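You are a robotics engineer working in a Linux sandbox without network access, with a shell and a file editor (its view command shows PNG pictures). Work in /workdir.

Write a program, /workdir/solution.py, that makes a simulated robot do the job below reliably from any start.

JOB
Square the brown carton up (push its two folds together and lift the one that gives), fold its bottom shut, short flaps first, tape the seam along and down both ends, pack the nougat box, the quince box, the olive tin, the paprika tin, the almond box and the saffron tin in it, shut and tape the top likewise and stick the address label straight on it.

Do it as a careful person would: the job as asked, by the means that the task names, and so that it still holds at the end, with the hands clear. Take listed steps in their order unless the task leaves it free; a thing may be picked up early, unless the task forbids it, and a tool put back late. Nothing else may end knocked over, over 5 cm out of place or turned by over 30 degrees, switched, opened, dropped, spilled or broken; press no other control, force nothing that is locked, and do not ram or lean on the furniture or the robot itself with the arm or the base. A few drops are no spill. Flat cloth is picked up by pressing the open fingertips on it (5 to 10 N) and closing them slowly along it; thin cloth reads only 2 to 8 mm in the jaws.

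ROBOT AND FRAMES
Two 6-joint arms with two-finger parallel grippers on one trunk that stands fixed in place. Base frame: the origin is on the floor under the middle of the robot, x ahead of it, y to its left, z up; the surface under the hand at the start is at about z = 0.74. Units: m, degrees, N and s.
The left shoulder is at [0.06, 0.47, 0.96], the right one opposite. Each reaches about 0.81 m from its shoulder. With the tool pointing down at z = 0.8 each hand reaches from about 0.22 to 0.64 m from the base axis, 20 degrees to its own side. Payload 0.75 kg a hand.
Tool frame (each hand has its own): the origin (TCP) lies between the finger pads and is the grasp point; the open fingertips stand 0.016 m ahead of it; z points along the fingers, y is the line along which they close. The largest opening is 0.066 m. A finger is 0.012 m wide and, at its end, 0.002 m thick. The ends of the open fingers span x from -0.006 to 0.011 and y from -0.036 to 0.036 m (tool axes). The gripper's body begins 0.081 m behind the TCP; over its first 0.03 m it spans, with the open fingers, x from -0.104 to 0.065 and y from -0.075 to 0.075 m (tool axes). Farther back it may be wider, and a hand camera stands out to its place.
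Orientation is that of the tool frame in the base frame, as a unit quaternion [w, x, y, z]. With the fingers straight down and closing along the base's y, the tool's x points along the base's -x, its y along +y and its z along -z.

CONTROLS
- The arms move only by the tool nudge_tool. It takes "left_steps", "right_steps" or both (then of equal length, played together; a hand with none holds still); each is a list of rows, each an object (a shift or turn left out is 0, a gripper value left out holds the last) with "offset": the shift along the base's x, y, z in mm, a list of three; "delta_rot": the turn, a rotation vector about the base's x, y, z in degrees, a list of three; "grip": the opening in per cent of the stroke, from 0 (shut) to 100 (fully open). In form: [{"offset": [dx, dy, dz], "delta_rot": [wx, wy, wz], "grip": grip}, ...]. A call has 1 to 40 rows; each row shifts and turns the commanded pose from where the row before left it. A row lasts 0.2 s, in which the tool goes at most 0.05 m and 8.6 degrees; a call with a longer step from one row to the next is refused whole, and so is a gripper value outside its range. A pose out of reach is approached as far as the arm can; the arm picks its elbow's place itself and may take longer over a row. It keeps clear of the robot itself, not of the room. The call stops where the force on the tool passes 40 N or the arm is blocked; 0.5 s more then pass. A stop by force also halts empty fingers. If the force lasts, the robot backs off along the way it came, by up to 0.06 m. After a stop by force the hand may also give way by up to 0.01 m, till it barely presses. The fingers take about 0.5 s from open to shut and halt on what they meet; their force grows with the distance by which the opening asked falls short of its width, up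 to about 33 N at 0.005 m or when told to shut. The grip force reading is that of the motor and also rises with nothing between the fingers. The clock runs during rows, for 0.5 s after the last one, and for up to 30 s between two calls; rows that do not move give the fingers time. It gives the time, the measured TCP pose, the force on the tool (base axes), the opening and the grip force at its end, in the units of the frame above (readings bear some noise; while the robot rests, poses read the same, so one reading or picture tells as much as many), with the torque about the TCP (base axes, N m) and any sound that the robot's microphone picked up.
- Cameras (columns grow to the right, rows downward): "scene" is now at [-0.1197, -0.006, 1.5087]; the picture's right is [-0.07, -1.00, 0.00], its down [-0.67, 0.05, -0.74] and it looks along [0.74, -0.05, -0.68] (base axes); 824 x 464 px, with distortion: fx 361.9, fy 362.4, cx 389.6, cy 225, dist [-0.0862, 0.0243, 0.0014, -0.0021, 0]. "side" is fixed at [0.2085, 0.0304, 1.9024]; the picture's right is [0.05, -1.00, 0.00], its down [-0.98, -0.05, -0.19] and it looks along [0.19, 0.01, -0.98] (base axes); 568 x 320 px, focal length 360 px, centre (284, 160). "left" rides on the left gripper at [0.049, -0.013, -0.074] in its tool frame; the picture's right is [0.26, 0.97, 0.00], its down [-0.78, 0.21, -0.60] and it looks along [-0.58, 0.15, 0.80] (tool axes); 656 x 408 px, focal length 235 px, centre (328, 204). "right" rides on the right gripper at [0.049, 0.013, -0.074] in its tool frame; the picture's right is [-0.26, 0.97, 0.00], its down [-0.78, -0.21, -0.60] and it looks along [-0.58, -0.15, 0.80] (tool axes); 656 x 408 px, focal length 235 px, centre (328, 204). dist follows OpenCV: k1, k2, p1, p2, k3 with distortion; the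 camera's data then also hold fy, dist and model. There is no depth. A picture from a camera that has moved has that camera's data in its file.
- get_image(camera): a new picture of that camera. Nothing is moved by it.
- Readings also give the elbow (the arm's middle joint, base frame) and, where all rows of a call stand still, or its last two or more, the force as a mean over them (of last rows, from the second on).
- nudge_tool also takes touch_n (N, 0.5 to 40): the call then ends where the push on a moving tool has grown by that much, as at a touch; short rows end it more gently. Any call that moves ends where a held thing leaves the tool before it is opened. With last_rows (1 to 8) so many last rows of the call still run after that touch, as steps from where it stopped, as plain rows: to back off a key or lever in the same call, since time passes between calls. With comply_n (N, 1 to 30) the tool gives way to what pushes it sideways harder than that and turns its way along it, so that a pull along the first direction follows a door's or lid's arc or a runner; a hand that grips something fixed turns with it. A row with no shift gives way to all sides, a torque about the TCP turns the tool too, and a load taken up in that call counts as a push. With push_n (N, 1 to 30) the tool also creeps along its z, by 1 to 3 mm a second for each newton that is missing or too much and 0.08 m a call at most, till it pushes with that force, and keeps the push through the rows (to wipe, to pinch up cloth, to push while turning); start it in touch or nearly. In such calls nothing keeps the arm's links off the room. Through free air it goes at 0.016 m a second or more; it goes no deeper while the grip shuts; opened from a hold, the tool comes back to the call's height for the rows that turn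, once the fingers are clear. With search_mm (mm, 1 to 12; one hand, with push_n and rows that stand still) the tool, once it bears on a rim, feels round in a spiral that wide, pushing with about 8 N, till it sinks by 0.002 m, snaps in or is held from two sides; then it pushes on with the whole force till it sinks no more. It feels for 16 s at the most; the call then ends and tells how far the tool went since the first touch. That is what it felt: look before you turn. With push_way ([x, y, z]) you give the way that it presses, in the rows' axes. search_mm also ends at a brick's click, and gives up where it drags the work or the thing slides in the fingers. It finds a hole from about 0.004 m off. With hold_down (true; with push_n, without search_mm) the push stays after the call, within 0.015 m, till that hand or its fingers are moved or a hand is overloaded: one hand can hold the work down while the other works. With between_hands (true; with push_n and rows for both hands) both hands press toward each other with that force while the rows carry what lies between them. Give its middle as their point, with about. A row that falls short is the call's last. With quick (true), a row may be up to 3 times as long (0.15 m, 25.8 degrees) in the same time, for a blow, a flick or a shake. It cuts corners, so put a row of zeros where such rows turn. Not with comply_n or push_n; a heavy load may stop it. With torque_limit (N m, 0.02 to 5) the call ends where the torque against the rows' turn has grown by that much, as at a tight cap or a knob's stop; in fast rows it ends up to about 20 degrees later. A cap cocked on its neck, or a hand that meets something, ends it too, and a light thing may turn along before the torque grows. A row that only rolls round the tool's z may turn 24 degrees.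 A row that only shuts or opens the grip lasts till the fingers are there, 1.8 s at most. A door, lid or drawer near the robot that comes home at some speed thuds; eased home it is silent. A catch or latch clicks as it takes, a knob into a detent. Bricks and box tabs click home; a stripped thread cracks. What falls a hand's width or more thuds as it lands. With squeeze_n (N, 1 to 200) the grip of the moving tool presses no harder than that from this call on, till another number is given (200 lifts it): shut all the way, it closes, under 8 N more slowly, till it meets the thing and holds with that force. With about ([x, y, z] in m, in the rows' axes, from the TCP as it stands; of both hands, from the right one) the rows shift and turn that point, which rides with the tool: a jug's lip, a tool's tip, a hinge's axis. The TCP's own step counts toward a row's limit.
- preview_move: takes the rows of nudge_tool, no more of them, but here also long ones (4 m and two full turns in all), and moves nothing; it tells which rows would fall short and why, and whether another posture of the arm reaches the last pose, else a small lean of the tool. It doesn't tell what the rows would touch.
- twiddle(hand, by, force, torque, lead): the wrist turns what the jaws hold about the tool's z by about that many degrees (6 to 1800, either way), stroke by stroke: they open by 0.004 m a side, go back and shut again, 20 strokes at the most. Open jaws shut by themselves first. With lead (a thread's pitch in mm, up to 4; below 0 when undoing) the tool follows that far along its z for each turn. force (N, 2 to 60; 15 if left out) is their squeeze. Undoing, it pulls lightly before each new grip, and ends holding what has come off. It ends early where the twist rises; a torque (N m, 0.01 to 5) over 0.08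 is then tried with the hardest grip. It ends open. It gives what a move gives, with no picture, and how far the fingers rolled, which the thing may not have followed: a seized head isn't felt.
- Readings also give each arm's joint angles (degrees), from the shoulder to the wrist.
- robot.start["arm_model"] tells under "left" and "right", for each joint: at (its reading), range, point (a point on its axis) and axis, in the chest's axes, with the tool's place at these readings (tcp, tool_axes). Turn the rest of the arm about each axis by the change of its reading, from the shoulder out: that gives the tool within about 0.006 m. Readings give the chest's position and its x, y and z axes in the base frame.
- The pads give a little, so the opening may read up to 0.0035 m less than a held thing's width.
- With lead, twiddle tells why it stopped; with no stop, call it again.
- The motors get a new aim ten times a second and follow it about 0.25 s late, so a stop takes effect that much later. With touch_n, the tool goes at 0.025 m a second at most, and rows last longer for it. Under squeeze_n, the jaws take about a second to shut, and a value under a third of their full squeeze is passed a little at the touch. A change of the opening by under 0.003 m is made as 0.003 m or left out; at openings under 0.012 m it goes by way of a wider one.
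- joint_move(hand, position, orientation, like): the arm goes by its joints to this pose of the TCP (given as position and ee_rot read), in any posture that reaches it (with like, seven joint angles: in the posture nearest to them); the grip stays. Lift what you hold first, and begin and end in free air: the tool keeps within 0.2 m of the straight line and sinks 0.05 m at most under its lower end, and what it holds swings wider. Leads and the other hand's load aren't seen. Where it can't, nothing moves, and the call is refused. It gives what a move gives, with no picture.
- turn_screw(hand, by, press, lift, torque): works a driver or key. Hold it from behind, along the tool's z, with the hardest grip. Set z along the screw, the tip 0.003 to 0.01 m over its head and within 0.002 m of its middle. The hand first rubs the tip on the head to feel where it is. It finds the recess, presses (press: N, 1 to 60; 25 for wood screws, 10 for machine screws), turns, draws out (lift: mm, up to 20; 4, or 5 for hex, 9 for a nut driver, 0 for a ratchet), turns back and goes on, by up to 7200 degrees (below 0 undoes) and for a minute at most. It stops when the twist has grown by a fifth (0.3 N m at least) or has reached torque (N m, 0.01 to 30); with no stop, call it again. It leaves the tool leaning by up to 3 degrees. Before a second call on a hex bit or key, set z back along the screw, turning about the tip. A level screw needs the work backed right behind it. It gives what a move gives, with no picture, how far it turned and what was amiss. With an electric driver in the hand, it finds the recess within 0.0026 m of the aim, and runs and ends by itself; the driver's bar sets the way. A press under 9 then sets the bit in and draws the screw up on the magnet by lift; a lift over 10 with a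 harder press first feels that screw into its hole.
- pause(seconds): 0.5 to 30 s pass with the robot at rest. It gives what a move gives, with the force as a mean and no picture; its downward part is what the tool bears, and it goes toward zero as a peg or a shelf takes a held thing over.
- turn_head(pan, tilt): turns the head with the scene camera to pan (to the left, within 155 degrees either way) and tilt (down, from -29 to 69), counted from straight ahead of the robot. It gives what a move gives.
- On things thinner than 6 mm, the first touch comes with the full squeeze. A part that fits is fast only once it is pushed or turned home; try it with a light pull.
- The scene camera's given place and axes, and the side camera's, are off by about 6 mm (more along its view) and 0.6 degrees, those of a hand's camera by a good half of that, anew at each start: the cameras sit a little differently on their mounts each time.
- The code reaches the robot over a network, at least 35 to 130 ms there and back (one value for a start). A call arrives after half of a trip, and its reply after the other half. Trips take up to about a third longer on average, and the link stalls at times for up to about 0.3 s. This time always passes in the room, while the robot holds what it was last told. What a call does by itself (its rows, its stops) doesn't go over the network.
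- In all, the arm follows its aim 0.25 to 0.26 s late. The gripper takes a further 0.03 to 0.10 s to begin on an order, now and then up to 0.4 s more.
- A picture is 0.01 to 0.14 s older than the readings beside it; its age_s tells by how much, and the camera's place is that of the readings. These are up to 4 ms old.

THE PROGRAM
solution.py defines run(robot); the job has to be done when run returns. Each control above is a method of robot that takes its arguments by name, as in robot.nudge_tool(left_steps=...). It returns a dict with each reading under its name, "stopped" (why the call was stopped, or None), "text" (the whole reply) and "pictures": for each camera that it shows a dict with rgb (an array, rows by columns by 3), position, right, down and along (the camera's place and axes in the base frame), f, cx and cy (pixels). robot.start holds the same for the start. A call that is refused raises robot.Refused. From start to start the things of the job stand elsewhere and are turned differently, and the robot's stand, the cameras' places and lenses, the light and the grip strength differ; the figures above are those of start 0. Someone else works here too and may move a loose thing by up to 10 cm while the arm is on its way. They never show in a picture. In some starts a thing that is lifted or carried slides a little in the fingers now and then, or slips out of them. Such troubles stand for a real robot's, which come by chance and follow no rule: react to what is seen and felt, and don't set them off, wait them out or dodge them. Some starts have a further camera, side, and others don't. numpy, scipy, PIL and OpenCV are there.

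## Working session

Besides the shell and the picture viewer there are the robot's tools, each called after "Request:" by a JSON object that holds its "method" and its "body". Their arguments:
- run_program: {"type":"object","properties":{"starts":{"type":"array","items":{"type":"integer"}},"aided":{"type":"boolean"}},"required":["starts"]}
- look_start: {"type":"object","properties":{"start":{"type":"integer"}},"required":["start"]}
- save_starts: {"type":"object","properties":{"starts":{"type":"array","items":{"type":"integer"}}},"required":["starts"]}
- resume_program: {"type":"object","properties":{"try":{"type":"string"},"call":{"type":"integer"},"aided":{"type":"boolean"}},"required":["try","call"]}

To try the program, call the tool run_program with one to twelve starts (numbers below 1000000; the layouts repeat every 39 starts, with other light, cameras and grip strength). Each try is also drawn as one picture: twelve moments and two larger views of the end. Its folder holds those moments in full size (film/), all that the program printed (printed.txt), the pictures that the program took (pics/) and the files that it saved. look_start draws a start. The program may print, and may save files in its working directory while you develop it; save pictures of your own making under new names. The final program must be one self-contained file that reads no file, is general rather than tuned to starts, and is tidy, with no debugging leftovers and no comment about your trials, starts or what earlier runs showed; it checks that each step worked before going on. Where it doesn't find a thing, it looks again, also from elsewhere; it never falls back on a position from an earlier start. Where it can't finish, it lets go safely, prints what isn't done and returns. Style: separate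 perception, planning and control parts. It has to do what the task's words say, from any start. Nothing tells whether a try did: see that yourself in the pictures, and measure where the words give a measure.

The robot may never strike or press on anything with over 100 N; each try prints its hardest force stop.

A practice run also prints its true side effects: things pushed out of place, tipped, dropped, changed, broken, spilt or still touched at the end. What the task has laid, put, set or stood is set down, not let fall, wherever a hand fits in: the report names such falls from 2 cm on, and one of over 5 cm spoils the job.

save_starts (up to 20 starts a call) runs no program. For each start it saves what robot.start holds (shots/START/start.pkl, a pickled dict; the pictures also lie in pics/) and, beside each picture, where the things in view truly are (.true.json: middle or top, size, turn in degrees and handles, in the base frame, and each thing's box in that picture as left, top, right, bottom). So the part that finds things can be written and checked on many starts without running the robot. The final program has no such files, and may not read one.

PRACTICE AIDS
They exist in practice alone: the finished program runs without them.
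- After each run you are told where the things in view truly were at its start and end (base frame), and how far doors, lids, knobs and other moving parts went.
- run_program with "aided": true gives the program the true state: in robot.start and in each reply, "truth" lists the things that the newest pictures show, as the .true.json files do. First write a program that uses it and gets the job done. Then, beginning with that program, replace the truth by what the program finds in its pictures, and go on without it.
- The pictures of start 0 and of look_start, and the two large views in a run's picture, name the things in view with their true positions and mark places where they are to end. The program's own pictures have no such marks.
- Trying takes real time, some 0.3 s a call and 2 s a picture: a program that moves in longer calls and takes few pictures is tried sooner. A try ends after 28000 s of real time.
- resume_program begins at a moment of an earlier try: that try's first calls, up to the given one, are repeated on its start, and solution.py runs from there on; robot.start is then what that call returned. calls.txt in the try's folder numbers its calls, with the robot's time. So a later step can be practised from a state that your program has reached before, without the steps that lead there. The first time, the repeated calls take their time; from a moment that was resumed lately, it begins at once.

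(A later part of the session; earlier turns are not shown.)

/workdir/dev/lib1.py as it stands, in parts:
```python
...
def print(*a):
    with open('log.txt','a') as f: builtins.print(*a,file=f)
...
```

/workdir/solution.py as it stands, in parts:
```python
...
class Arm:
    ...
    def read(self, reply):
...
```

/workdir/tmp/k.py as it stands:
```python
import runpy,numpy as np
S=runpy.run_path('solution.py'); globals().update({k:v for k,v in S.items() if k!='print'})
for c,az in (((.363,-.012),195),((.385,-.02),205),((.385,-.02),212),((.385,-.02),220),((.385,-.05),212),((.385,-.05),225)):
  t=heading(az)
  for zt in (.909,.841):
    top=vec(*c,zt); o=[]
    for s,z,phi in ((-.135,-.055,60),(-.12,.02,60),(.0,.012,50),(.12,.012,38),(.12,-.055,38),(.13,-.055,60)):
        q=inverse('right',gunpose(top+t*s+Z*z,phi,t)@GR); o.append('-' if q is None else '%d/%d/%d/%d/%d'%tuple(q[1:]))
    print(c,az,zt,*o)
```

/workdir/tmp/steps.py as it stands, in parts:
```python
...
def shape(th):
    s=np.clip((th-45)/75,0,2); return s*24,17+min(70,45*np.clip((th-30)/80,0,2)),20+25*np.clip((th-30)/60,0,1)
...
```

View /workdir/tmp/a.png

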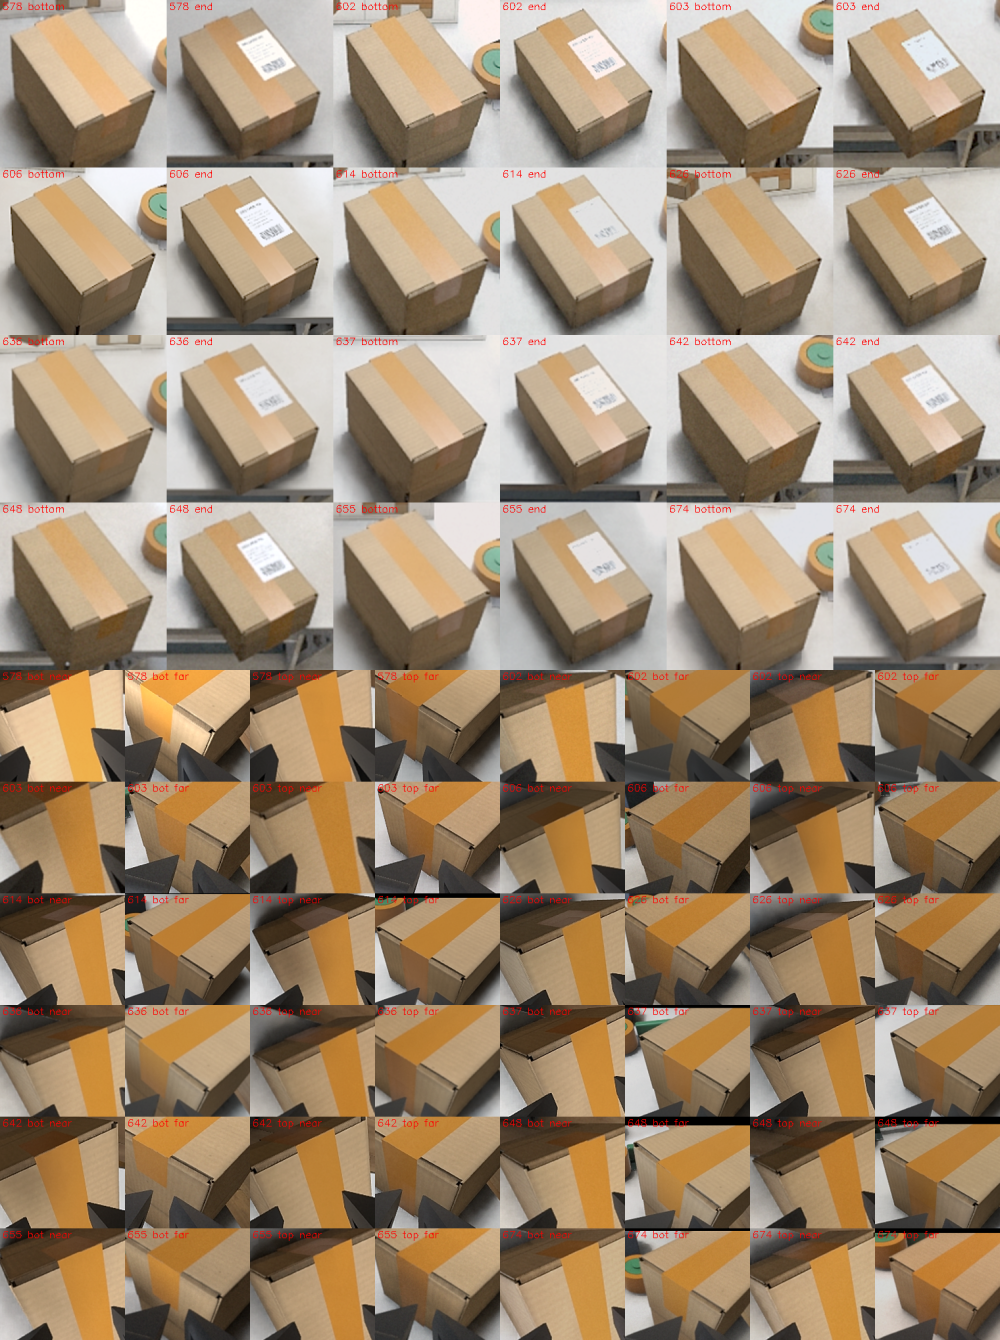

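Request:
{"method": "run_program", "body": {"starts": [606,676,662,601,604,605,607,608,609,610,611,613]}}

```text
start 606: the program ran to its end; ended at 1178 s after 582 calls; force stops 0; side effects: none; picture: runs/151_start606/film.png
truly, at the start (base frame, m): brown carton middle [0.433, 0.027, 0.742], turned -82.0 degrees; nougat box middle [0.494, 0.258, 0.762], turned 168.0 degrees; brown carton inside top [0.391, 0.021, 0.813], turned -82.0 degrees; quince box middle [0.562, 0.325, 0.767], turned 168.0 degrees; olive tin middle [0.461, 0.347, 0.765], turned 168.0 degrees; paprika tin middle [0.589, 0.401, 0.77], turned 168.0 degrees; almond box middle [0.478, 0.425, 0.768], turned 168.0 degrees; saffron tin middle [0.547, 0.476, 0.762], turned 168.0 degrees; address label middle [0.419, -0.497, 0.815], turned -66.0 degrees; brown carton front bottom flap middle [0.35, 0.015, 0.742], turned to 0.0 degrees (shut 90.0, open 0.0); brown carton left bottom flap middle [0.349, 0.05, 0.748], turned to 0.0 degrees (shut 90.0, open 0.0); brown carton back bottom flap middle [0.371, -0.124, 0.751], turned to 0.0 degrees (shut 90.0, open 0.0); brown carton left wall middle [0.428, 0.062, 0.748], turned to 2.0 degrees (shut 90.0, open 0.0); brown carton back wall middle [0.454, -0.111, 0.751], turned to 178.0 degrees (shut 90.0, open 0.0); goods board middle [0.516, 0.356, 0.745], turned 168.0 degrees; brown carton left top flap middle [0.507, 0.073, 0.748], turned to 0.0 degrees (shut 90.0, open 0.0)
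truly, at the end (base frame, m): brown carton middle [0.329, 0.022, 0.79], turned 30.0 degrees; nougat box middle [0.415, -0.01, 0.759], turned -61.0 degrees; quince box middle [0.383, -0.069, 0.76], turned 120.0 degrees; olive tin middle [0.303, -0.047, 0.762], turned -58.0 degrees; paprika tin middle [0.347, -0.006, 0.763], turned 120.0 degrees; almond box middle [0.381, -0.066, 0.795], turned 120.0 degrees; saffron tin middle [0.344, -0.006, 0.795], turned 120.0 degrees; address label middle [0.385, -0.073, 0.84], turned -60.0 degrees; label feeder middle [0.454, -0.482, 0.777], turned -66.0 degrees; green tape gun middle [0.485, -0.299, 0.769], turned -1.0 degrees; goods board middle [0.516, 0.356, 0.745], turned 168.0 degrees
truly, parts that move: brown carton front bottom flap turns from 90 (shut) to 0 (open) degrees: 0 at the start, -2.5 to 90.6 on the way, 90 at the end; brown carton left bottom flap turns from 90 (shut) to 0 (open) degrees: 0 at the start, 0 to 140.1 on the way, 89.7 at the end; brown carton back bottom flap turns from 90 (shut) to 0 (open) degrees: 0 at the start, -9.5 to 90.5 on the way, 90 at the end; brown carton left wall turns from 90 (shut) to 0 (open) degrees: 2 at the start, 2 to 135 on the way, 89.5 at the end; brown carton back wall turns from 90 (shut) to 0 (open) degrees: 178 at the start, 45 to 178 on the way, 90.5 at the end; brown carton left top flap turns from 90 (shut) to 0 (open) degrees: 0 at the start, 0 to 139.2 on the way, 91.9 at the end; brown carton front top flap turns from 90 (shut) to 0 (open) degrees: 0 at the start, -123.6 to 90.6 on the way, 90.5 at the end; brown carton back top flap turns from 90 (shut) to 0 (open) degrees: 0 at the start, -124.5 to 90.6 on the way, 90.5 at the end

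start 676: the program ran to its end; ended at 1095 s after 547 calls; force stops 0; side effects: none; picture: runs/151_start676/film.png
truly, at the start (base frame, m): brown carton middle [0.432, -0.013, 0.742], turned -77.0 degrees; nougat box middle [0.423, 0.295, 0.762], turned 88.0 degrees; brown carton inside top [0.391, -0.023, 0.813], turned -77.0 degrees; quince box middle [0.501, 0.24, 0.767], turned 88.0 degrees; olive tin middle [0.504, 0.344, 0.765], turned 88.0 degrees; paprika tin middle [0.581, 0.228, 0.77], turned 88.0 degrees; almond box middle [0.584, 0.342, 0.768], turned 88.0 degrees; saffron tin middle [0.646, 0.283, 0.762], turned 88.0 degrees; address label middle [0.498, -0.527, 0.815], turned -108.0 degrees; brown carton left bottom flap middle [0.346, 0.002, 0.748], turned to 0.0 degrees (shut 90.0, open 0.0); brown carton front bottom flap middle [0.35, -0.033, 0.742], turned to 0.0 degrees (shut 90.0, open 0.0); brown carton left wall middle [0.424, 0.021, 0.748], turned to 2.0 degrees (shut 90.0, open 0.0); brown carton back bottom flap middle [0.383, -0.169, 0.751], turned to 0.0 degrees (shut 90.0, open 0.0); goods board middle [0.523, 0.292, 0.745], turned 88.0 degrees; brown carton back wall middle [0.464, -0.149, 0.751], turned to 178.0 degrees (shut 90.0, open 0.0); brown carton left top flap middle [0.501, 0.039, 0.748], turned to 0.0 degrees (shut 90.0, open 0.0)
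truly, at the end (base frame, m): brown carton middle [0.328, 0.022, 0.79], turned 29.0 degrees; nougat box middle [0.415, -0.019, 0.759], turned 118.0 degrees; brown carton inside top [0.363, -0.041, 0.748], turned 29.0 degrees; quince box middle [0.38, -0.071, 0.76], turned 119.0 degrees; olive tin middle [0.302, -0.053, 0.762], turned -61.0 degrees; paprika tin middle [0.348, -0.006, 0.763], turned 118.0 degrees; almond box middle [0.382, -0.067, 0.795], turned 120.0 degrees; saffron tin middle [0.344, -0.006, 0.795], turned 119.0 degrees; address label middle [0.384, -0.07, 0.84], turned -61.0 degrees; label feeder middle [0.535, -0.538, 0.777], turned -108.0 degrees; green tape gun middle [0.506, -0.377, 0.769], turned -3.0 degrees; goods board middle [0.523, 0.292, 0.745], turned 88.0 degrees
truly, parts that move: brown carton left bottom flap turns from 90 (shut) to 0 (open) degrees: 0 at the start, 0 to 139.2 on the way, 89.7 at the end; brown carton front bottom flap turns from 90 (shut) to 0 (open) degrees: 0 at the start, -1.9 to 90.5 on the way, 90 at the end; brown carton left wall turns from 90 (shut) to 0 (open) degrees: 2 at the start, 2 to 135 on the way, 89.7 at the end; brown carton back bottom flap turns from 90 (shut) to 0 (open) degrees: 0 at the start, -9.9 to 90.5 on the way, 90 at the end; brown carton back wall turns from 90 (shut) to 0 (open) degrees: 178 at the start, 45 to 178 on the way, 90.3 at the end; brown carton left top flap turns from 90 (shut) to 0 (open) degrees: 0 at the start, 0 to 138.1 on the way, 92.1 at the end; brown carton front top flap turns from 90 (shut) to 0 (open) degrees: 0 at the start, -122.3 to 90.6 on the way, 90.5 at the end; brown carton back top flap turns from 90 (shut) to 0 (open) degrees: 0 at the start,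 -122.5 to 90.6 on the way, 90.5 at the end

start 662: the program ran to its end; ended at 1175 s after 563 calls; force stops 0; side effects: none; picture: runs/151_start662/film.png
truly, at the start (base frame, m): brown carton middle [0.346, 0.182, 0.742], turned -64.0 degrees; nougat box middle [0.376, 0.448, 0.762], turned 84.0 degrees; brown carton inside top [0.308, 0.164, 0.813], turned -64.0 degrees; quince box middle [0.45, 0.388, 0.767], turned 84.0 degrees; olive tin middle [0.461, 0.491, 0.765], turned 84.0 degrees; paprika tin middle [0.529, 0.369, 0.77], turned 84.0 degrees; almond box middle [0.541, 0.483, 0.768], turned 84.0 degrees; saffron tin middle [0.598, 0.419, 0.762], turned 84.0 degrees; address label middle [0.402, -0.481, 0.815], turned -56.0 degrees; brown carton back bottom flap middle [0.331, 0.02, 0.751], turned to 0.0 degrees (shut 90.0, open 0.0); brown carton front bottom flap middle [0.271, 0.146, 0.742], turned to 0.0 degrees (shut 90.0, open 0.0); brown carton back wall middle [0.407, 0.056, 0.751], turned to 178.0 degrees (shut 90.0, open 0.0); brown carton left bottom flap middle [0.259, 0.18, 0.748], turned to 0.0 degrees (shut 90.0, open 0.0); brown carton left wall middle [0.331, 0.214, 0.748], turned to 2.0 degrees (shut 90.0, open 0.0); brown carton back top flap middle [0.482, 0.093, 0.751], turned to 0.0 degrees (shut 90.0, open 0.0); brown carton front top flap middle [0.422, 0.219, 0.742], turned to 0.0 degrees (shut 90.0, open 0.0)
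truly, at the end (base frame, m): brown carton middle [0.326, 0.018, 0.79], turned 29.0 degrees; nougat box middle [0.412, -0.02, 0.759], turned -61.0 degrees; brown carton inside top [0.361, -0.044, 0.748], turned 29.0 degrees; quince box middle [0.374, -0.074, 0.76], turned 119.0 degrees; olive tin middle [0.3, -0.053, 0.762], turned 120.0 degrees; paprika tin middle [0.339, -0.013, 0.763], turned 117.0 degrees; almond box middle [0.375, -0.073, 0.795], turned 119.0 degrees; saffron tin middle [0.341, -0.017, 0.795], turned 119.0 degrees; address label middle [0.38, -0.077, 0.84], turned -60.0 degrees; label feeder middle [0.433, -0.46, 0.777], turned -56.0 degrees; goods board middle [0.476, 0.437, 0.745], turned 84.0 degrees; green tape gun middle [0.458, -0.253, 0.769], turned 5.0 degrees
truly, parts that move: brown carton back bottom flap turns from 90 (shut) to 0 (open) degrees: 0 at the start, -9.1 to 91.1 on the way, 90 at the end; brown carton front bottom flap turns from 90 (shut) to 0 (open) degrees: 0 at the start, -1.7 to 91 on the way, 90.1 at the end; brown carton back wall turns from 90 (shut) to 0 (open) degrees: 178 at the start, 45 to 178 on the way, 90.3 at the end; brown carton left bottom flap turns from 90 (shut) to 0 (open) degrees: 0 at the start, 0 to 139.3 on the way, 89.7 at the end; brown carton left wall turns from 90 (shut) to 0 (open) degrees: 2 at the start, 2 to 135 on the way, 89.7 at the end; brown carton back top flap turns from 90 (shut) to 0 (open) degrees: 0 at the start, -129.3 to 90.8 on the way, 90.7 at the end; brown carton front top flap turns from 90 (shut) to 0 (open) degrees: 0 at the start, -122.1 to 90.8 on the way, 90.7 at the end; brown carton left top flap turns from 90 (shut) to 0 (open) degrees: 0 at the start, -0.2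 to 139.5 on the way, 94.7 at the end

start 601: the program ran to its end; ended at 1336 s after 662 calls; force stops 0; side effects: none; picture: runs/151_start601/film.png
truly, at the start (base frame, m): nougat box middle [0.313, 0.413, 0.762], turned 88.0 degrees; brown carton inside top [0.408, 0.147, 0.813], turned -103.0 degrees; quince box middle [0.391, 0.359, 0.767], turned 88.0 degrees; olive tin middle [0.395, 0.463, 0.765], turned 88.0 degrees; paprika tin middle [0.471, 0.346, 0.77], turned 88.0 degrees; almond box middle [0.474, 0.46, 0.768], turned 88.0 degrees; saffron tin middle [0.537, 0.401, 0.762], turned 88.0 degrees; address label middle [0.395, -0.37, 0.815], turned -122.0 degrees; brown carton back bottom flap middle [0.335, 0.021, 0.751], turned to 0.0 degrees (shut 90.0, open 0.0); brown carton back wall middle [0.417, 0.001, 0.751], turned to 178.0 degrees (shut 90.0, open 0.0); brown carton front bottom flap middle [0.368, 0.157, 0.742], turned to 0.0 degrees (shut 90.0, open 0.0); brown carton left bottom flap middle [0.38, 0.19, 0.748], turned to 0.0 degrees (shut 90.0, open 0.0); brown carton left wall middle [0.457, 0.171, 0.748], turned to 2.0 degrees (shut 90.0, open 0.0); brown carton back top flap middle [0.498, -0.018, 0.751], turned to 0.0 degrees (shut 90.0, open 0.0); goods board middle [0.413, 0.41, 0.745], turned 88.0 degrees; brown carton front top flap middle [0.531, 0.118, 0.742], turned to 0.0 degrees (shut 90.0, open 0.0)
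truly, at the end (base frame, m): brown carton middle [0.34, 0.023, 0.79], turned 29.0 degrees; nougat box middle [0.429, -0.019, 0.759], turned 117.0 degrees; quince box middle [0.389, -0.068, 0.76], turned -62.0 degrees; olive tin middle [0.318, -0.052, 0.762], turned -62.0 degrees; paprika tin middle [0.355, -0.005, 0.763], turned -59.0 degrees; almond box middle [0.392, -0.067, 0.795], turned 119.0 degrees; saffron tin middle [0.354, -0.004, 0.795], turned -60.0 degrees; address label middle [0.394, -0.069, 0.84], turned -62.0 degrees; label feeder middle [0.427, -0.39, 0.777], turned -122.0 degrees; goods board middle [0.413, 0.41, 0.745], turned 88.0 degrees; green tape gun middle [0.41, -0.229, 0.769], turned 14.0 degrees
truly, parts that move: brown carton back bottom flap turns from 90 (shut) to 0 (open) degrees: 0 at the start, -9.8 to 90.7 on the way, 90 at the end; brown carton back wall turns from 90 (shut) to 0 (open) degrees: 178 at the start, 45 to 178 on the way, 90.3 at the end; brown carton front bottom flap turns from 90 (shut) to 0 (open) degrees: 0 at the start, -2.4 to 90.7 on the way, 90 at the end; brown carton left bottom flap turns from 90 (shut) to 0 (open) degrees: 0 at the start, 0 to 141.6 on the way, 89.7 at the end; brown carton left wall turns from 90 (shut) to 0 (open) degrees: 2 at the start, 2 to 135 on the way, 89.7 at the end; brown carton back top flap turns from 90 (shut) to 0 (open) degrees: 0 at the start, -124 to 90.9 on the way, 90.8 at the end; brown carton front top flap turns from 90 (shut) to 0 (open) degrees: 0 at the start, -125.7 to 90.9 on the way, 90.7 at the end; brown carton left top flap turns from 90 (shut) to 0 (open) degrees: 0 at the start, 0 to 139.3 on the way, 95.7 at the end

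start 604: the program ran to its end; ended at 1136 s after 534 calls; force stops 0; side effects: none; picture: runs/151_start604/film.png
truly, at the start (base frame, m): brown carton middle [0.456, 0.076, 0.742], turned -95.0 degrees; nougat box middle [0.66, 0.345, 0.762], turned -144.0 degrees; brown carton inside top [0.414, 0.08, 0.813], turned -95.0 degrees; quince box middle [0.655, 0.44, 0.767], turned -144.0 degrees; olive tin middle [0.571, 0.379, 0.765], turned -144.0 degrees; paprika tin middle [0.616, 0.511, 0.77], turned -144.0 degrees; almond box middle [0.524, 0.444, 0.768], turned -144.0 degrees; saffron tin middle [0.532, 0.529, 0.762], turned -144.0 degrees; address label middle [0.514, -0.417, 0.815], turned -103.0 degrees; brown carton back bottom flap middle [0.361, -0.056, 0.751], turned to 0.0 degrees (shut 90.0, open 0.0); brown carton front bottom flap middle [0.372, 0.083, 0.742], turned to 0.0 degrees (shut 90.0, open 0.0); brown carton back wall middle [0.444, -0.063, 0.751], turned to 178.0 degrees (shut 90.0, open 0.0); brown carton left bottom flap middle [0.379, 0.118, 0.748], turned to 0.0 degrees (shut 90.0, open 0.0); brown carton left wall middle [0.459, 0.111, 0.748], turned to 2.0 degrees (shut 90.0, open 0.0); brown carton back top flap middle [0.528, -0.07, 0.751], turned to 0.0 degrees (shut 90.0, open 0.0); brown carton front top flap middle [0.539, 0.069, 0.742], turned to 0.0 degrees (shut 90.0, open 0.0)
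truly, at the end (base frame, m): brown carton middle [0.309, 0.022, 0.79], turned 32.0 degrees; nougat box middle [0.395, -0.008, 0.759], turned 122.0 degrees; brown carton inside top [0.348, -0.039, 0.748], turned 32.0 degrees; quince box middle [0.363, -0.066, 0.76], turned 121.0 degrees; olive tin middle [0.282, -0.05, 0.762], turned -57.0 degrees; paprika tin middle [0.329, -0.007, 0.763], turned 124.0 degrees; almond box middle [0.361, -0.065, 0.795], turned -57.0 degrees; address label middle [0.367, -0.066, 0.84], turned -58.0 degrees; label feeder middle [0.551, -0.425, 0.777], turned -103.0 degrees; green tape gun middle [0.495, -0.257, 0.769], turned 1.0 degrees; goods board middle [0.601, 0.426, 0.745], turned -144.0 degrees
truly, parts that move: brown carton back bottom flap turns from 90 (shut) to 0 (open) degrees: 0 at the start, -9.7 to 90.5 on the way, 90 at the end; brown carton front bottom flap turns from 90 (shut) to 0 (open) degrees: 0 at the start, -1.4 to 90.5 on the way, 90 at the end; brown carton back wall turns from 90 (shut) to 0 (open) degrees: 178 at the start, 45 to 178 on the way, 90.9 at the end; brown carton left bottom flap turns from 90 (shut) to 0 (open) degrees: 0 at the start, 0 to 143.1 on the way, 89.7 at the end; brown carton left wall turns from 90 (shut) to 0 (open) degrees: 2 at the start, 2 to 135 on the way, 89.1 at the end; brown carton back top flap turns from 90 (shut) to 0 (open) degrees: 0 at the start, -124.6 to 90.7 on the way, 90.5 at the end; brown carton front top flap turns from 90 (shut) to 0 (open) degrees: 0 at the start, -122.3 to 90.6 on the way, 90.5 at the end; brown carton left top flap turns from 90 (shut) to 0 (open) degrees: 0 at the start, 0 to 139.1 on the way, 92.4 at the end

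start 605: the program ran to its end; ended at 1101 s after 544 calls; force stops 0; side effects: none; picture: runs/151_start605/film.png
truly, at the start (base frame, m): brown carton middle [0.4, 0.159, 0.742], turned -77.0 degrees; nougat box middle [0.425, 0.405, 0.762], turned 97.0 degrees; brown carton inside top [0.359, 0.149, 0.813], turned -77.0 degrees; quince box middle [0.511, 0.363, 0.767], turned 97.0 degrees; olive tin middle [0.498, 0.466, 0.765], turned 97.0 degrees; paprika tin middle [0.591, 0.363, 0.77], turned 97.0 degrees; almond box middle [0.578, 0.476, 0.768], turned 97.0 degrees; saffron tin middle [0.648, 0.427, 0.762], turned 97.0 degrees; address label middle [0.421, -0.459, 0.815], turned -69.0 degrees; brown carton back bottom flap middle [0.35, 0.003, 0.751], turned to 0.0 degrees (shut 90.0, open 0.0); brown carton back wall middle [0.432, 0.022, 0.751], turned to 178.0 degrees (shut 90.0, open 0.0); brown carton front bottom flap middle [0.319, 0.14, 0.742], turned to 0.0 degrees (shut 90.0, open 0.0); brown carton left bottom flap middle [0.314, 0.175, 0.748], turned to 0.0 degrees (shut 90.0, open 0.0); brown carton left wall middle [0.392, 0.193, 0.748], turned to 2.0 degrees (shut 90.0, open 0.0); brown carton back top flap middle [0.514, 0.041, 0.751], turned to 0.0 degrees (shut 90.0, open 0.0); brown carton front top flap middle [0.482, 0.178, 0.742], turned to 0.0 degrees (shut 90.0, open 0.0)
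truly, at the end (base frame, m): brown carton middle [0.333, 0.021, 0.79], turned 29.0 degrees; nougat box middle [0.421, -0.02, 0.759], turned 117.0 degrees; quince box middle [0.381, -0.069, 0.76], turned 119.0 degrees; olive tin middle [0.305, -0.051, 0.762], turned 119.0 degrees; paprika tin middle [0.348, -0.008, 0.763], turned 116.0 degrees; almond box middle [0.379, -0.069, 0.795], turned -65.0 degrees; saffron tin middle [0.349, -0.003, 0.795], turned 119.0 degrees; address label middle [0.385, -0.072, 0.84], turned -62.0 degrees; label feeder middle [0.457, -0.445, 0.777], turned -69.0 degrees; green tape gun middle [0.443, -0.284, 0.769], turned -5.0 degrees; goods board middle [0.524, 0.417, 0.745], turned 97.0 degrees
truly, parts that move: brown carton back bottom flap turns from 90 (shut) to 0 (open) degrees: 0 at the start, -9 to 90.5 on the way, 90 at the end; brown carton back wall turns from 90 (shut) to 0 (open) degrees: 178 at the start, 45 to 178 on the way, 90.3 at the end; brown carton front bottom flap turns from 90 (shut) to 0 (open) degrees: 0 at the start, -2.4 to 90.5 on the way, 90 at the end; brown carton left bottom flap turns from 90 (shut) to 0 (open) degrees: 0 at the start, 0 to 139.2 on the way, 89.7 at the end; brown carton left wall turns from 90 (shut) to 0 (open) degrees: 2 at the start, 2 to 135 on the way, 89.7 at the end; brown carton back top flap turns from 90 (shut) to 0 (open) degrees: 0 at the start, -125.7 to 90.6 on the way, 90.5 at the end; brown carton front top flap turns from 90 (shut) to 0 (open) degrees: 0 at the start, -121.2 to 90.7 on the way, 90.5 at the end; brown carton left top flap turns from 90 (shut) to 0 (open) degrees: 0 at the start, 0 to 139.1 on the way, 92.5 at the end

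start 607: the program ran to its end; ended at 1089 s after 548 calls; force stops 0; side effects: none; picture: runs/151_start607/film.png
truly, at the start (base frame, m): nougat box middle [0.415, 0.494, 0.762], turned 47.0 degrees; brown carton inside top [0.42, 0.088, 0.813], turned -109.0 degrees; quince box middle [0.437, 0.401, 0.767], turned 47.0 degrees; olive tin middle [0.508, 0.476, 0.765], turned 47.0 degrees; paprika tin middle [0.488, 0.339, 0.77], turned 47.0 degrees; almond box middle [0.566, 0.421, 0.768], turned 47.0 degrees; saffron tin middle [0.574, 0.336, 0.762], turned 47.0 degrees; address label middle [0.437, -0.415, 0.815], turned -90.0 degrees; brown carton back bottom flap middle [0.335, -0.031, 0.751], turned to 0.0 degrees (shut 90.0, open 0.0); brown carton back wall middle [0.414, -0.058, 0.751], turned to 178.0 degrees (shut 90.0, open 0.0); brown carton front bottom flap middle [0.38, 0.102, 0.742], turned to 0.0 degrees (shut 90.0, open 0.0); brown carton left bottom flap middle [0.395, 0.134, 0.748], turned to 0.0 degrees (shut 90.0, open 0.0); brown carton left wall middle [0.471, 0.108, 0.748], turned to 2.0 degrees (shut 90.0, open 0.0); brown carton back top flap middle [0.494, -0.085, 0.751], turned to 0.0 degrees (shut 90.0, open 0.0); goods board middle [0.487, 0.425, 0.745], turned 47.0 degrees; brown carton front top flap middle [0.539, 0.048, 0.742], turned to 0.0 degrees (shut 90.0, open 0.0)
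truly, at the end (base frame, m): brown carton middle [0.336, 0.021, 0.79], turned 29.0 degrees; nougat box middle [0.426, -0.017, 0.759], turned 118.0 degrees; quince box middle [0.385, -0.067, 0.76], turned 120.0 degrees; olive tin middle [0.311, -0.049, 0.762], turned 121.0 degrees; paprika tin middle [0.352, -0.004, 0.763], turned 119.0 degrees; almond box middle [0.383, -0.066, 0.795], turned 120.0 degrees; saffron tin middle [0.349, -0.004, 0.795], turned 119.0 degrees; address label middle [0.392, -0.072, 0.84], turned -59.0 degrees; label feeder middle [0.475, -0.415, 0.777], turned -90.0 degrees; goods board middle [0.487, 0.425, 0.745], turned 47.0 degrees; green tape gun middle [0.428, -0.268, 0.769], turned -1.0 degrees
truly, parts that move: brown carton back bottom flap turns from 90 (shut) to 0 (open) degrees: 0 at the start, -9.9 to 90.6 on the way, 90 at the end; brown carton back wall turns from 90 (shut) to 0 (open) degrees: 178 at the start, 45 to 178 on the way, 90.4 at the end; brown carton front bottom flap turns from 90 (shut) to 0 (open) degrees: 0 at the start, -2.1 to 90.6 on the way, 90 at the end; brown carton left bottom flap turns from 90 (shut) to 0 (open) degrees: 0 at the start, 0 to 137.3 on the way, 89.7 at the end; brown carton left wall turns from 90 (shut) to 0 (open) degrees: 2 at the start, 2 to 135 on the way, 89.6 at the end; brown carton back top flap turns from 90 (shut) to 0 (open) degrees: 0 at the start, -127.4 to 90.7 on the way, 90.6 at the end; brown carton front top flap turns from 90 (shut) to 0 (open) degrees: 0 at the start, -122.5 to 90.7 on the way, 90.6 at the end; brown carton left top flap turns from 90 (shut) to 0 (open) degrees: 0 at the start, 0 to 138.8 on the way, 93.5 at the end

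start 608: the program ran to its end; ended at 1163 s after 563 calls; force stops 0; side effects: none; picture: runs/151_start608/film.png
truly, at the start (base frame, m): brown carton middle [0.396, 0.054, 0.742], turned -116.0 degrees; nougat box middle [0.409, 0.339, 0.762], turned 89.0 degrees; brown carton inside top [0.358, 0.073, 0.813], turned -116.0 degrees; quince box middle [0.487, 0.286, 0.767], turned 89.0 degrees; olive tin middle [0.49, 0.39, 0.765], turned 89.0 degrees; paprika tin middle [0.567, 0.274, 0.77], turned 89.0 degrees; almond box middle [0.57, 0.388, 0.768], turned 89.0 degrees; saffron tin middle [0.632, 0.329, 0.762], turned 89.0 degrees; address label middle [0.487, -0.42, 0.815], turned -86.0 degrees; brown carton back wall middle [0.334, -0.071, 0.751], turned to 178.0 degrees (shut 90.0, open 0.0); brown carton back bottom flap middle [0.259, -0.034, 0.751], turned to 0.0 degrees (shut 90.0, open 0.0); brown carton back top flap middle [0.41, -0.108, 0.751], turned to 0.0 degrees (shut 90.0, open 0.0); brown carton left wall middle [0.411, 0.086, 0.748], turned to 2.0 degrees (shut 90.0, open 0.0); brown carton front bottom flap middle [0.321, 0.091, 0.742], turned to 0.0 degrees (shut 90.0, open 0.0); brown carton front top flap middle [0.471, 0.017, 0.742], turned to 0.0 degrees (shut 90.0, open 0.0); brown carton left bottom flap middle [0.34, 0.121, 0.748], turned to 0.0 degrees (shut 90.0, open 0.0)
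truly, at the end (base frame, m): brown carton middle [0.331, 0.019, 0.79], turned 28.0 degrees; nougat box middle [0.421, -0.022, 0.759], turned 116.0 degrees; quince box middle [0.38, -0.07, 0.76], turned 119.0 degrees; olive tin middle [0.305, -0.053, 0.762], turned 114.0 degrees; paprika tin middle [0.348, -0.007, 0.763], turned 117.0 degrees; almond box middle [0.38, -0.071, 0.795], turned -62.0 degrees; saffron tin middle [0.346, -0.006, 0.795], turned 116.0 degrees; address label middle [0.386, -0.074, 0.84], turned -62.0 degrees; label feeder middle [0.525, -0.417, 0.777], turned -86.0 degrees; green tape gun middle [0.428, -0.255, 0.769], turned -5.0 degrees; goods board middle [0.509, 0.337, 0.745], turned 89.0 degrees
truly, parts that move: brown carton back wall turns from 90 (shut) to 0 (open) degrees: 178 at the start, 45 to 178 on the way, 90.4 at the end; brown carton back bottom flap turns from 90 (shut) to 0 (open) degrees: 0 at the start, -10.3 to 90.8 on the way, 90 at the end; brown carton back top flap turns from 90 (shut) to 0 (open) degrees: 0 at the start, -125.8 to 91.1 on the way, 90.9 at the end; brown carton left wall turns from 90 (shut) to 0 (open) degrees: 2 at the start, 2 to 135 on the way, 89.6 at the end; brown carton front bottom flap turns from 90 (shut) to 0 (open) degrees: 0 at the start, -1.3 to 90.7 on the way, 90 at the end; brown carton front top flap turns from 90 (shut) to 0 (open) degrees: 0 at the start, -124.9 to 91 on the way, 90.9 at the end; brown carton left bottom flap turns from 90 (shut) to 0 (open) degrees: 0 at the start, 0 to 140.1 on the way, 89.7 at the end; brown carton left top flap turns from 90 (shut) to 0 (open) degrees: 0 at the start, 0 to 139 on the way, 97.5 at the end

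start 609: the program ran to its end; ended at 1163 s after 545 calls; force stops 0; side effects: none; picture: runs/151_start609/film.png
truly, at the start (base frame, m): nougat box middle [0.472, 0.355, 0.762], turned 107.0 degrees; brown carton inside top [0.419, 0.029, 0.813], turned -105.0 degrees; quince box middle [0.564, 0.328, 0.767], turned 107.0 degrees; olive tin middle [0.533, 0.428, 0.765], turned 107.0 degrees; paprika tin middle [0.643, 0.342, 0.77], turned 107.0 degrees; almond box middle [0.61, 0.451, 0.768], turned 107.0 degrees; saffron tin middle [0.688, 0.416, 0.762], turned 107.0 degrees; address label middle [0.52, -0.506, 0.815], turned -77.0 degrees; brown carton back bottom flap middle [0.342, -0.095, 0.751], turned to 0.0 degrees (shut 90.0, open 0.0); brown carton back wall middle [0.423, -0.117, 0.751], turned to 178.0 degrees (shut 90.0, open 0.0); brown carton front bottom flap middle [0.379, 0.04, 0.742], turned to 0.0 degrees (shut 90.0, open 0.0); brown carton left bottom flap middle [0.392, 0.073, 0.748], turned to 0.0 degrees (shut 90.0, open 0.0); brown carton left wall middle [0.469, 0.052, 0.748], turned to 2.0 degrees (shut 90.0, open 0.0); brown carton back top flap middle [0.504, -0.139, 0.751], turned to 0.0 degrees (shut 90.0, open 0.0); brown carton front top flap middle [0.54, -0.004, 0.742], turned to 0.0 degrees (shut 90.0, open 0.0); brown carton left top flap middle [0.546, 0.031, 0.748], turned to 0.0 degrees (shut 90.0, open 0.0)
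truly, at the end (base frame, m): brown carton middle [0.334, 0.017, 0.79], turned 29.0 degrees; nougat box middle [0.422, -0.022, 0.759], turned -63.0 degrees; brown carton inside top [0.368, -0.046, 0.748], turned 29.0 degrees; quince box middle [0.383, -0.069, 0.76], turned -61.0 degrees; olive tin middle [0.307, -0.051, 0.762], turned -63.0 degrees; paprika tin middle [0.348, -0.008, 0.763], turned 118.0 degrees; almond box middle [0.384, -0.072, 0.795], turned 119.0 degrees; saffron tin middle [0.348, -0.005, 0.795], turned 118.0 degrees; address label middle [0.39, -0.077, 0.84], turned -62.0 degrees; label feeder middle [0.557, -0.497, 0.777], turned -77.0 degrees; green tape gun middle [0.504, -0.316, 0.769], turned 3.0 degrees; goods board middle [0.568, 0.384, 0.745], turned 107.0 degrees
truly, parts that move: brown carton back bottom flap turns from 90 (shut) to 0 (open) degrees: 0 at the start, -9.8 to 90.6 on the way, 90 at the end; brown carton back wall turns from 90 (shut) to 0 (open) degrees: 178 at the start, 45 to 178 on the way, 90.1 at the end; brown carton front bottom flap turns from 90 (shut) to 0 (open) degrees: 0 at the start, -2.8 to 90.6 on the way, 90 at the end; brown carton left bottom flap turns from 90 (shut) to 0 (open) degrees: 0 at the start, 0 to 140.8 on the way, 89.7 at the end; brown carton left wall turns from 90 (shut) to 0 (open) degrees: 2 at the start, 2 to 135 on the way, 89.9 at the end; brown carton back top flap turns from 90 (shut) to 0 (open) degrees: 0 at the start, -124.5 to 90.7 on the way, 90.5 at the end; brown carton front top flap turns from 90 (shut) to 0 (open) degrees: 0 at the start, -122 to 90.7 on the way, 90.5 at the end; brown carton left top flap turns from 90 (shut) to 0 (open) degrees: 0 at the start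, 0 to 139.4 on the way, 92.8 at the end

start 610: the program ran to its end; ended at 1136 s after 571 calls; force stops 0; side effects: none; picture: runs/151_start610/film.png
truly, at the start (base frame, m): brown carton middle [0.436, 0.08, 0.742], turned -72.0 degrees; nougat box middle [0.423, 0.276, 0.762], turned 176.0 degrees; brown carton inside top [0.396, 0.067, 0.813], turned -72.0 degrees; quince box middle [0.48, 0.353, 0.767], turned 176.0 degrees; olive tin middle [0.376, 0.359, 0.765], turned 176.0 degrees; paprika tin middle [0.494, 0.432, 0.77], turned 176.0 degrees; almond box middle [0.381, 0.439, 0.768], turned 176.0 degrees; saffron tin middle [0.441, 0.499, 0.762], turned 176.0 degrees; address label middle [0.406, -0.44, 0.815], turned -113.0 degrees; brown carton left bottom flap middle [0.349, 0.089, 0.748], turned to 0.0 degrees (shut 90.0, open 0.0); brown carton front bottom flap middle [0.356, 0.054, 0.742], turned to 0.0 degrees (shut 90.0, open 0.0); brown carton back bottom flap middle [0.399, -0.079, 0.751], turned to 0.0 degrees (shut 90.0, open 0.0); goods board middle [0.429, 0.376, 0.745], turned 176.0 degrees; brown carton left wall middle [0.426, 0.113, 0.748], turned to 2.0 degrees (shut 90.0, open 0.0); brown carton back wall middle [0.478, -0.054, 0.751], turned to 178.0 degrees (shut 90.0, open 0.0); brown carton left top flap middle [0.502, 0.137, 0.748], turned to 0.0 degrees (shut 90.0, open 0.0)
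truly, at the end (base frame, m): brown carton middle [0.334, 0.019, 0.79], turned 29.0 degrees; quince box middle [0.383, -0.065, 0.76], turned -62.0 degrees; paprika tin middle [0.348, -0.011, 0.763], turned 119.0 degrees; almond box middle [0.384, -0.072, 0.795], turned 117.0 degrees; saffron tin middle [0.349, -0.011, 0.795], turned 119.0 degrees; address label middle [0.389, -0.074, 0.84], turned -62.0 degrees; label feeder middle [0.441, -0.455, 0.777], turned -113.0 degrees; goods board middle [0.429, 0.376, 0.745], turned 176.0 degrees; green tape gun middle [0.438, -0.246, 0.769], turned 6.0 degrees
truly, parts that move: brown carton left bottom flap turns from 90 (shut) to 0 (open) degrees: 0 at the start, 0 to 138.5 on the way, 89.7 at the end; brown carton front bottom flap turns from 90 (shut) to 0 (open) degrees: 0 at the start, -2.3 to 90.6 on the way, 90 at the end; brown carton back bottom flap turns from 90 (shut) to 0 (open) degrees: 0 at the start, -10.2 to 90.7 on the way, 90 at the end; brown carton left wall turns from 90 (shut) to 0 (open) degrees: 2 at the start, 2 to 135 on the way, 89.7 at the end; brown carton back wall turns from 90 (shut) to 0 (open) degrees: 178 at the start, 45 to 178 on the way, 90.3 at the end; brown carton left top flap turns from 90 (shut) to 0 (open) degrees: 0 at the start, 0 to 139.2 on the way, 92.3 at the end; brown carton front top flap turns from 90 (shut) to 0 (open) degrees: 0 at the start, -121.7 to 90.6 on the way, 90.5 at the end; brown carton back top flap turns from 90 (shut) to 0 (open) degrees: 0 at the start, -129.1 to 90.6 on the way, 90.5 at the end

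start 611: the program ran to its end; ended at 1206 s after 614 calls; force stops 0; side effects: none; picture: runs/151_start611/film.png
truly, at the start (base frame, m): brown carton middle [0.415, -0.015, 0.742], turned -118.0 degrees; nougat box middle [0.374, 0.409, 0.762], turned 22.0 degrees; brown carton inside top [0.377, 0.005, 0.813], turned -118.0 degrees; quince box middle [0.355, 0.315, 0.767], turned 22.0 degrees; olive tin middle [0.452, 0.353, 0.765], turned 22.0 degrees; paprika tin middle [0.375, 0.237, 0.77], turned 22.0 degrees; almond box middle [0.481, 0.279, 0.768], turned 22.0 degrees; saffron tin middle [0.452, 0.198, 0.762], turned 22.0 degrees; address label middle [0.451, -0.516, 0.815], turned -111.0 degrees; brown carton back bottom flap middle [0.275, -0.098, 0.751], turned to 0.0 degrees (shut 90.0, open 0.0); brown carton back wall middle [0.349, -0.138, 0.751], turned to 178.0 degrees (shut 90.0, open 0.0); brown carton front bottom flap middle [0.341, 0.025, 0.742], turned to 0.0 degrees (shut 90.0, open 0.0); brown carton left bottom flap middle [0.361, 0.054, 0.748], turned to 0.0 degrees (shut 90.0, open 0.0); brown carton left wall middle [0.431, 0.016, 0.748], turned to 2.0 degrees (shut 90.0, open 0.0); brown carton back top flap middle [0.423, -0.177, 0.751], turned to 0.0 degrees (shut 90.0, open 0.0); brown carton front top flap middle [0.489, -0.054, 0.742], turned to 0.0 degrees (shut 90.0, open 0.0)
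truly, at the end (base frame, m): brown carton middle [0.335, 0.019, 0.79], turned 30.0 degrees; nougat box middle [0.421, -0.016, 0.759], turned 120.0 degrees; brown carton inside top [0.37, -0.043, 0.748], turned 30.0 degrees; quince box middle [0.384, -0.066, 0.76], turned 121.0 degrees; olive tin middle [0.308, -0.051, 0.762], turned 121.0 degrees; paprika tin middle [0.353, -0.011, 0.763], turned -60.0 degrees; almond box middle [0.385, -0.066, 0.795], turned 121.0 degrees; address label middle [0.391, -0.071, 0.84], turned -61.0 degrees; label feeder middle [0.486, -0.53, 0.777], turned -111.0 degrees; green tape gun middle [0.433, -0.348, 0.769], turned -7.0 degrees; goods board middle [0.411, 0.316, 0.745], turned 22.0 degrees
truly, parts that move: brown carton back bottom flap turns from 90 (shut) to 0 (open) degrees: 0 at the start, -9.4 to 90.6 on the way, 90 at the end; brown carton back wall turns from 90 (shut) to 0 (open) degrees: 178 at the start, 45 to 178 on the way, 90.5 at the end; brown carton front bottom flap turns from 90 (shut) to 0 (open) degrees: 0 at the start, -1.5 to 90.6 on the way, 90 at the end; brown carton left bottom flap turns from 90 (shut) to 0 (open) degrees: 0 at the start, 0 to 141.2 on the way, 89.7 at the end; brown carton left wall turns from 90 (shut) to 0 (open) degrees: 2 at the start, 2 to 135 on the way, 89.5 at the end; brown carton back top flap turns from 90 (shut) to 0 (open) degrees: 0 at the start, -122.4 to 90.9 on the way, 90.3 at the end; brown carton front top flap turns from 90 (shut) to 0 (open) degrees: 0 at the start, -125.3 to 90.8 on the way, 90.3 at the end; brown carton left top flap turns from 90 (shut) to 0 (open) degrees: 0 at the start, 0 to 139.1 on the way, 90 at the end

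start 613: the program ran to its end; ended at 1099 s after 530 calls; force stops 0; side effects: none; picture: runs/151_start613/film.png
truly, at the start (base frame, m): nougat box middle [0.536, 0.252, 0.762], turned -131.0 degrees; brown carton inside top [0.412, 0.011, 0.813], turned -97.0 degrees; quince box middle [0.51, 0.343, 0.767], turned -131.0 degrees; olive tin middle [0.442, 0.265, 0.765], turned -131.0 degrees; paprika tin middle [0.455, 0.403, 0.77], turned -131.0 degrees; almond box middle [0.381, 0.317, 0.768], turned -131.0 degrees; saffron tin middle [0.37, 0.402, 0.762], turned -131.0 degrees; address label middle [0.519, -0.492, 0.815], turned -79.0 degrees; goods board middle [0.46, 0.317, 0.745], turned -131.0 degrees; brown carton back bottom flap middle [0.354, -0.123, 0.751], turned to 0.0 degrees (shut 90.0, open 0.0); brown carton front bottom flap middle [0.37, 0.016, 0.742], turned to 0.0 degrees (shut 90.0, open 0.0); brown carton left bottom flap middle [0.378, 0.051, 0.748], turned to 0.0 degrees (shut 90.0, open 0.0); brown carton back wall middle [0.437, -0.132, 0.751], turned to 178.0 degrees (shut 90.0, open 0.0); brown carton left wall middle [0.458, 0.041, 0.748], turned to 2.0 degrees (shut 90.0, open 0.0); brown carton back top flap middle [0.521, -0.142, 0.751], turned to 0.0 degrees (shut 90.0, open 0.0); brown carton left top flap middle [0.537, 0.032, 0.748], turned to 0.0 degrees (shut 90.0, open 0.0)
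truly, at the end (base frame, m): brown carton middle [0.334, 0.016, 0.79], turned 29.0 degrees; nougat box middle [0.424, -0.024, 0.759], turned -62.0 degrees; brown carton inside top [0.369, -0.047, 0.748], turned 29.0 degrees; quince box middle [0.386, -0.071, 0.76], turned -60.0 degrees; olive tin middle [0.31, -0.057, 0.762], turned 118.0 degrees; paprika tin middle [0.352, -0.011, 0.763], turned -62.0 degrees; almond box middle [0.386, -0.075, 0.795], turned 119.0 degrees; saffron tin middle [0.349, -0.013, 0.795], turned 119.0 degrees; address label middle [0.387, -0.077, 0.841], turned -61.0 degrees; label feeder middle [0.556, -0.484, 0.777], turned -79.0 degrees; green tape gun middle [0.456, -0.31, 0.769], turned 8.0 degrees; goods board middle [0.46, 0.317, 0.745], turned -131.0 degrees
truly, parts that move: brown carton back bottom flap turns from 90 (shut) to 0 (open) degrees: 0 at the start, -10.2 to 90.6 on the way, 90 at the end; brown carton front bottom flap turns from 90 (shut) to 0 (open) degrees: 0 at the start, -1.4 to 90.5 on the way, 90 at the end; brown carton left bottom flap turns from 90 (shut) to 0 (open) degrees: 0 at the start, 0 to 140.3 on the way, 89.7 at the end; brown carton back wall turns from 90 (shut) to 0 (open) degrees: 178 at the start, 45 to 178 on the way, 90.6 at the end; brown carton left wall turns from 90 (shut) to 0 (open) degrees: 2 at the start, 2 to 135 on the way, 89.4 at the end; brown carton back top flap turns from 90 (shut) to 0 (open) degrees: 0 at the start, -125.1 to 90.6 on the way, 90.5 at the end; brown carton left top flap turns from 90 (shut) to 0 (open) degrees: 0 at the start, 0 to 139.2 on the way, 92.3 at the end; brown carton front top flap turns from 90 (shut) to 0 (open) degrees: 0 at the start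, -123.8 to 90.6 on the way, 90.5 at the end
```

```bash
cd /workdir && cp solution.py /tmp/final_597d5ee1.py; rm -rf /tmp/src_ctx26b; cp -r src /tmp/src_ctx26b; cat > tmp/chk.sh <<'E'
export PYTHONPATH=dev:tmp:$PYTHONPATH OMP_NUM_THREADS=1
for d in runs/$1_*; do echo -n "${d: -3} $(cat $d/printed.txt) "; ls $d/pics | grep png | grep -v side | sort -n | sed 's/.*_\(.\)[a-z]*.png/\1/' | tr -d '\n' | cut -c21- | python3 -c "
import re,sys; print(re.sub('s{4,}',lambda m:'(%d)'%len(m[0]),sys.stdin.read().strip()))"; done
for k in 5 4 3; do python3 tmp/e$k.py $1 && cp tmp/a.png tmp/a$k.png; done
python3 -c "
import cv2,numpy as np
I=[cv2.imread('tmp/a%d.png'%k) for k in (5,4,3)]; cv2.imwrite('tmp/a.png',np.vstack([cv2.resize(i,(1000,i.shape[0]*1000//i.shape[1]),interpolation=cv2.INTER_AREA) for i in I]))"
E
bash tmp/chk.sh 151
```

```text
601  ssrsr(38)rssrl(8)llsllssllllsllslllslllslll(25)rssrlrrsss
604  ssr(28)rssrl(8)llsllsllsllsllsll(24)rssrlrrsss
605  ssr(28)rssrl(8)llsllsllsllsllsll(22)rssrlrrsss
606  ssr(36)rssrl(8)llsllsllsllsllslll(22)rssrlrrsss
607  ssr(27)rssrl(8)llsllsllsllsllsll(24)rssrlrrsss
608  sslr(32)rssrl(8)llsllsllsllslllsll(23)rssrlrrsss
609  ssr(24)rssrl(8)llsllsllsllsllslllllslll(24)rssrlrrsss
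610  ssr(33)r(4)rl(8)llsllsllsllsllsllll(21)rssrlrrsss
611  ssr(34)rssrl(8)llsllsllsllsllsll(15)rsr(13)rssrlrrsss
613  ssr(25)rssrl(8)llsllsllsllsllsllsllll(24)rssrlrrsss
662  ssr(33)rssrl(8)llsllsllslllslllslll(21)rssrlrrsss
676  ssr(30)rssrl(8)llsllsllsllsllsll(21)rssrlrrsss
```

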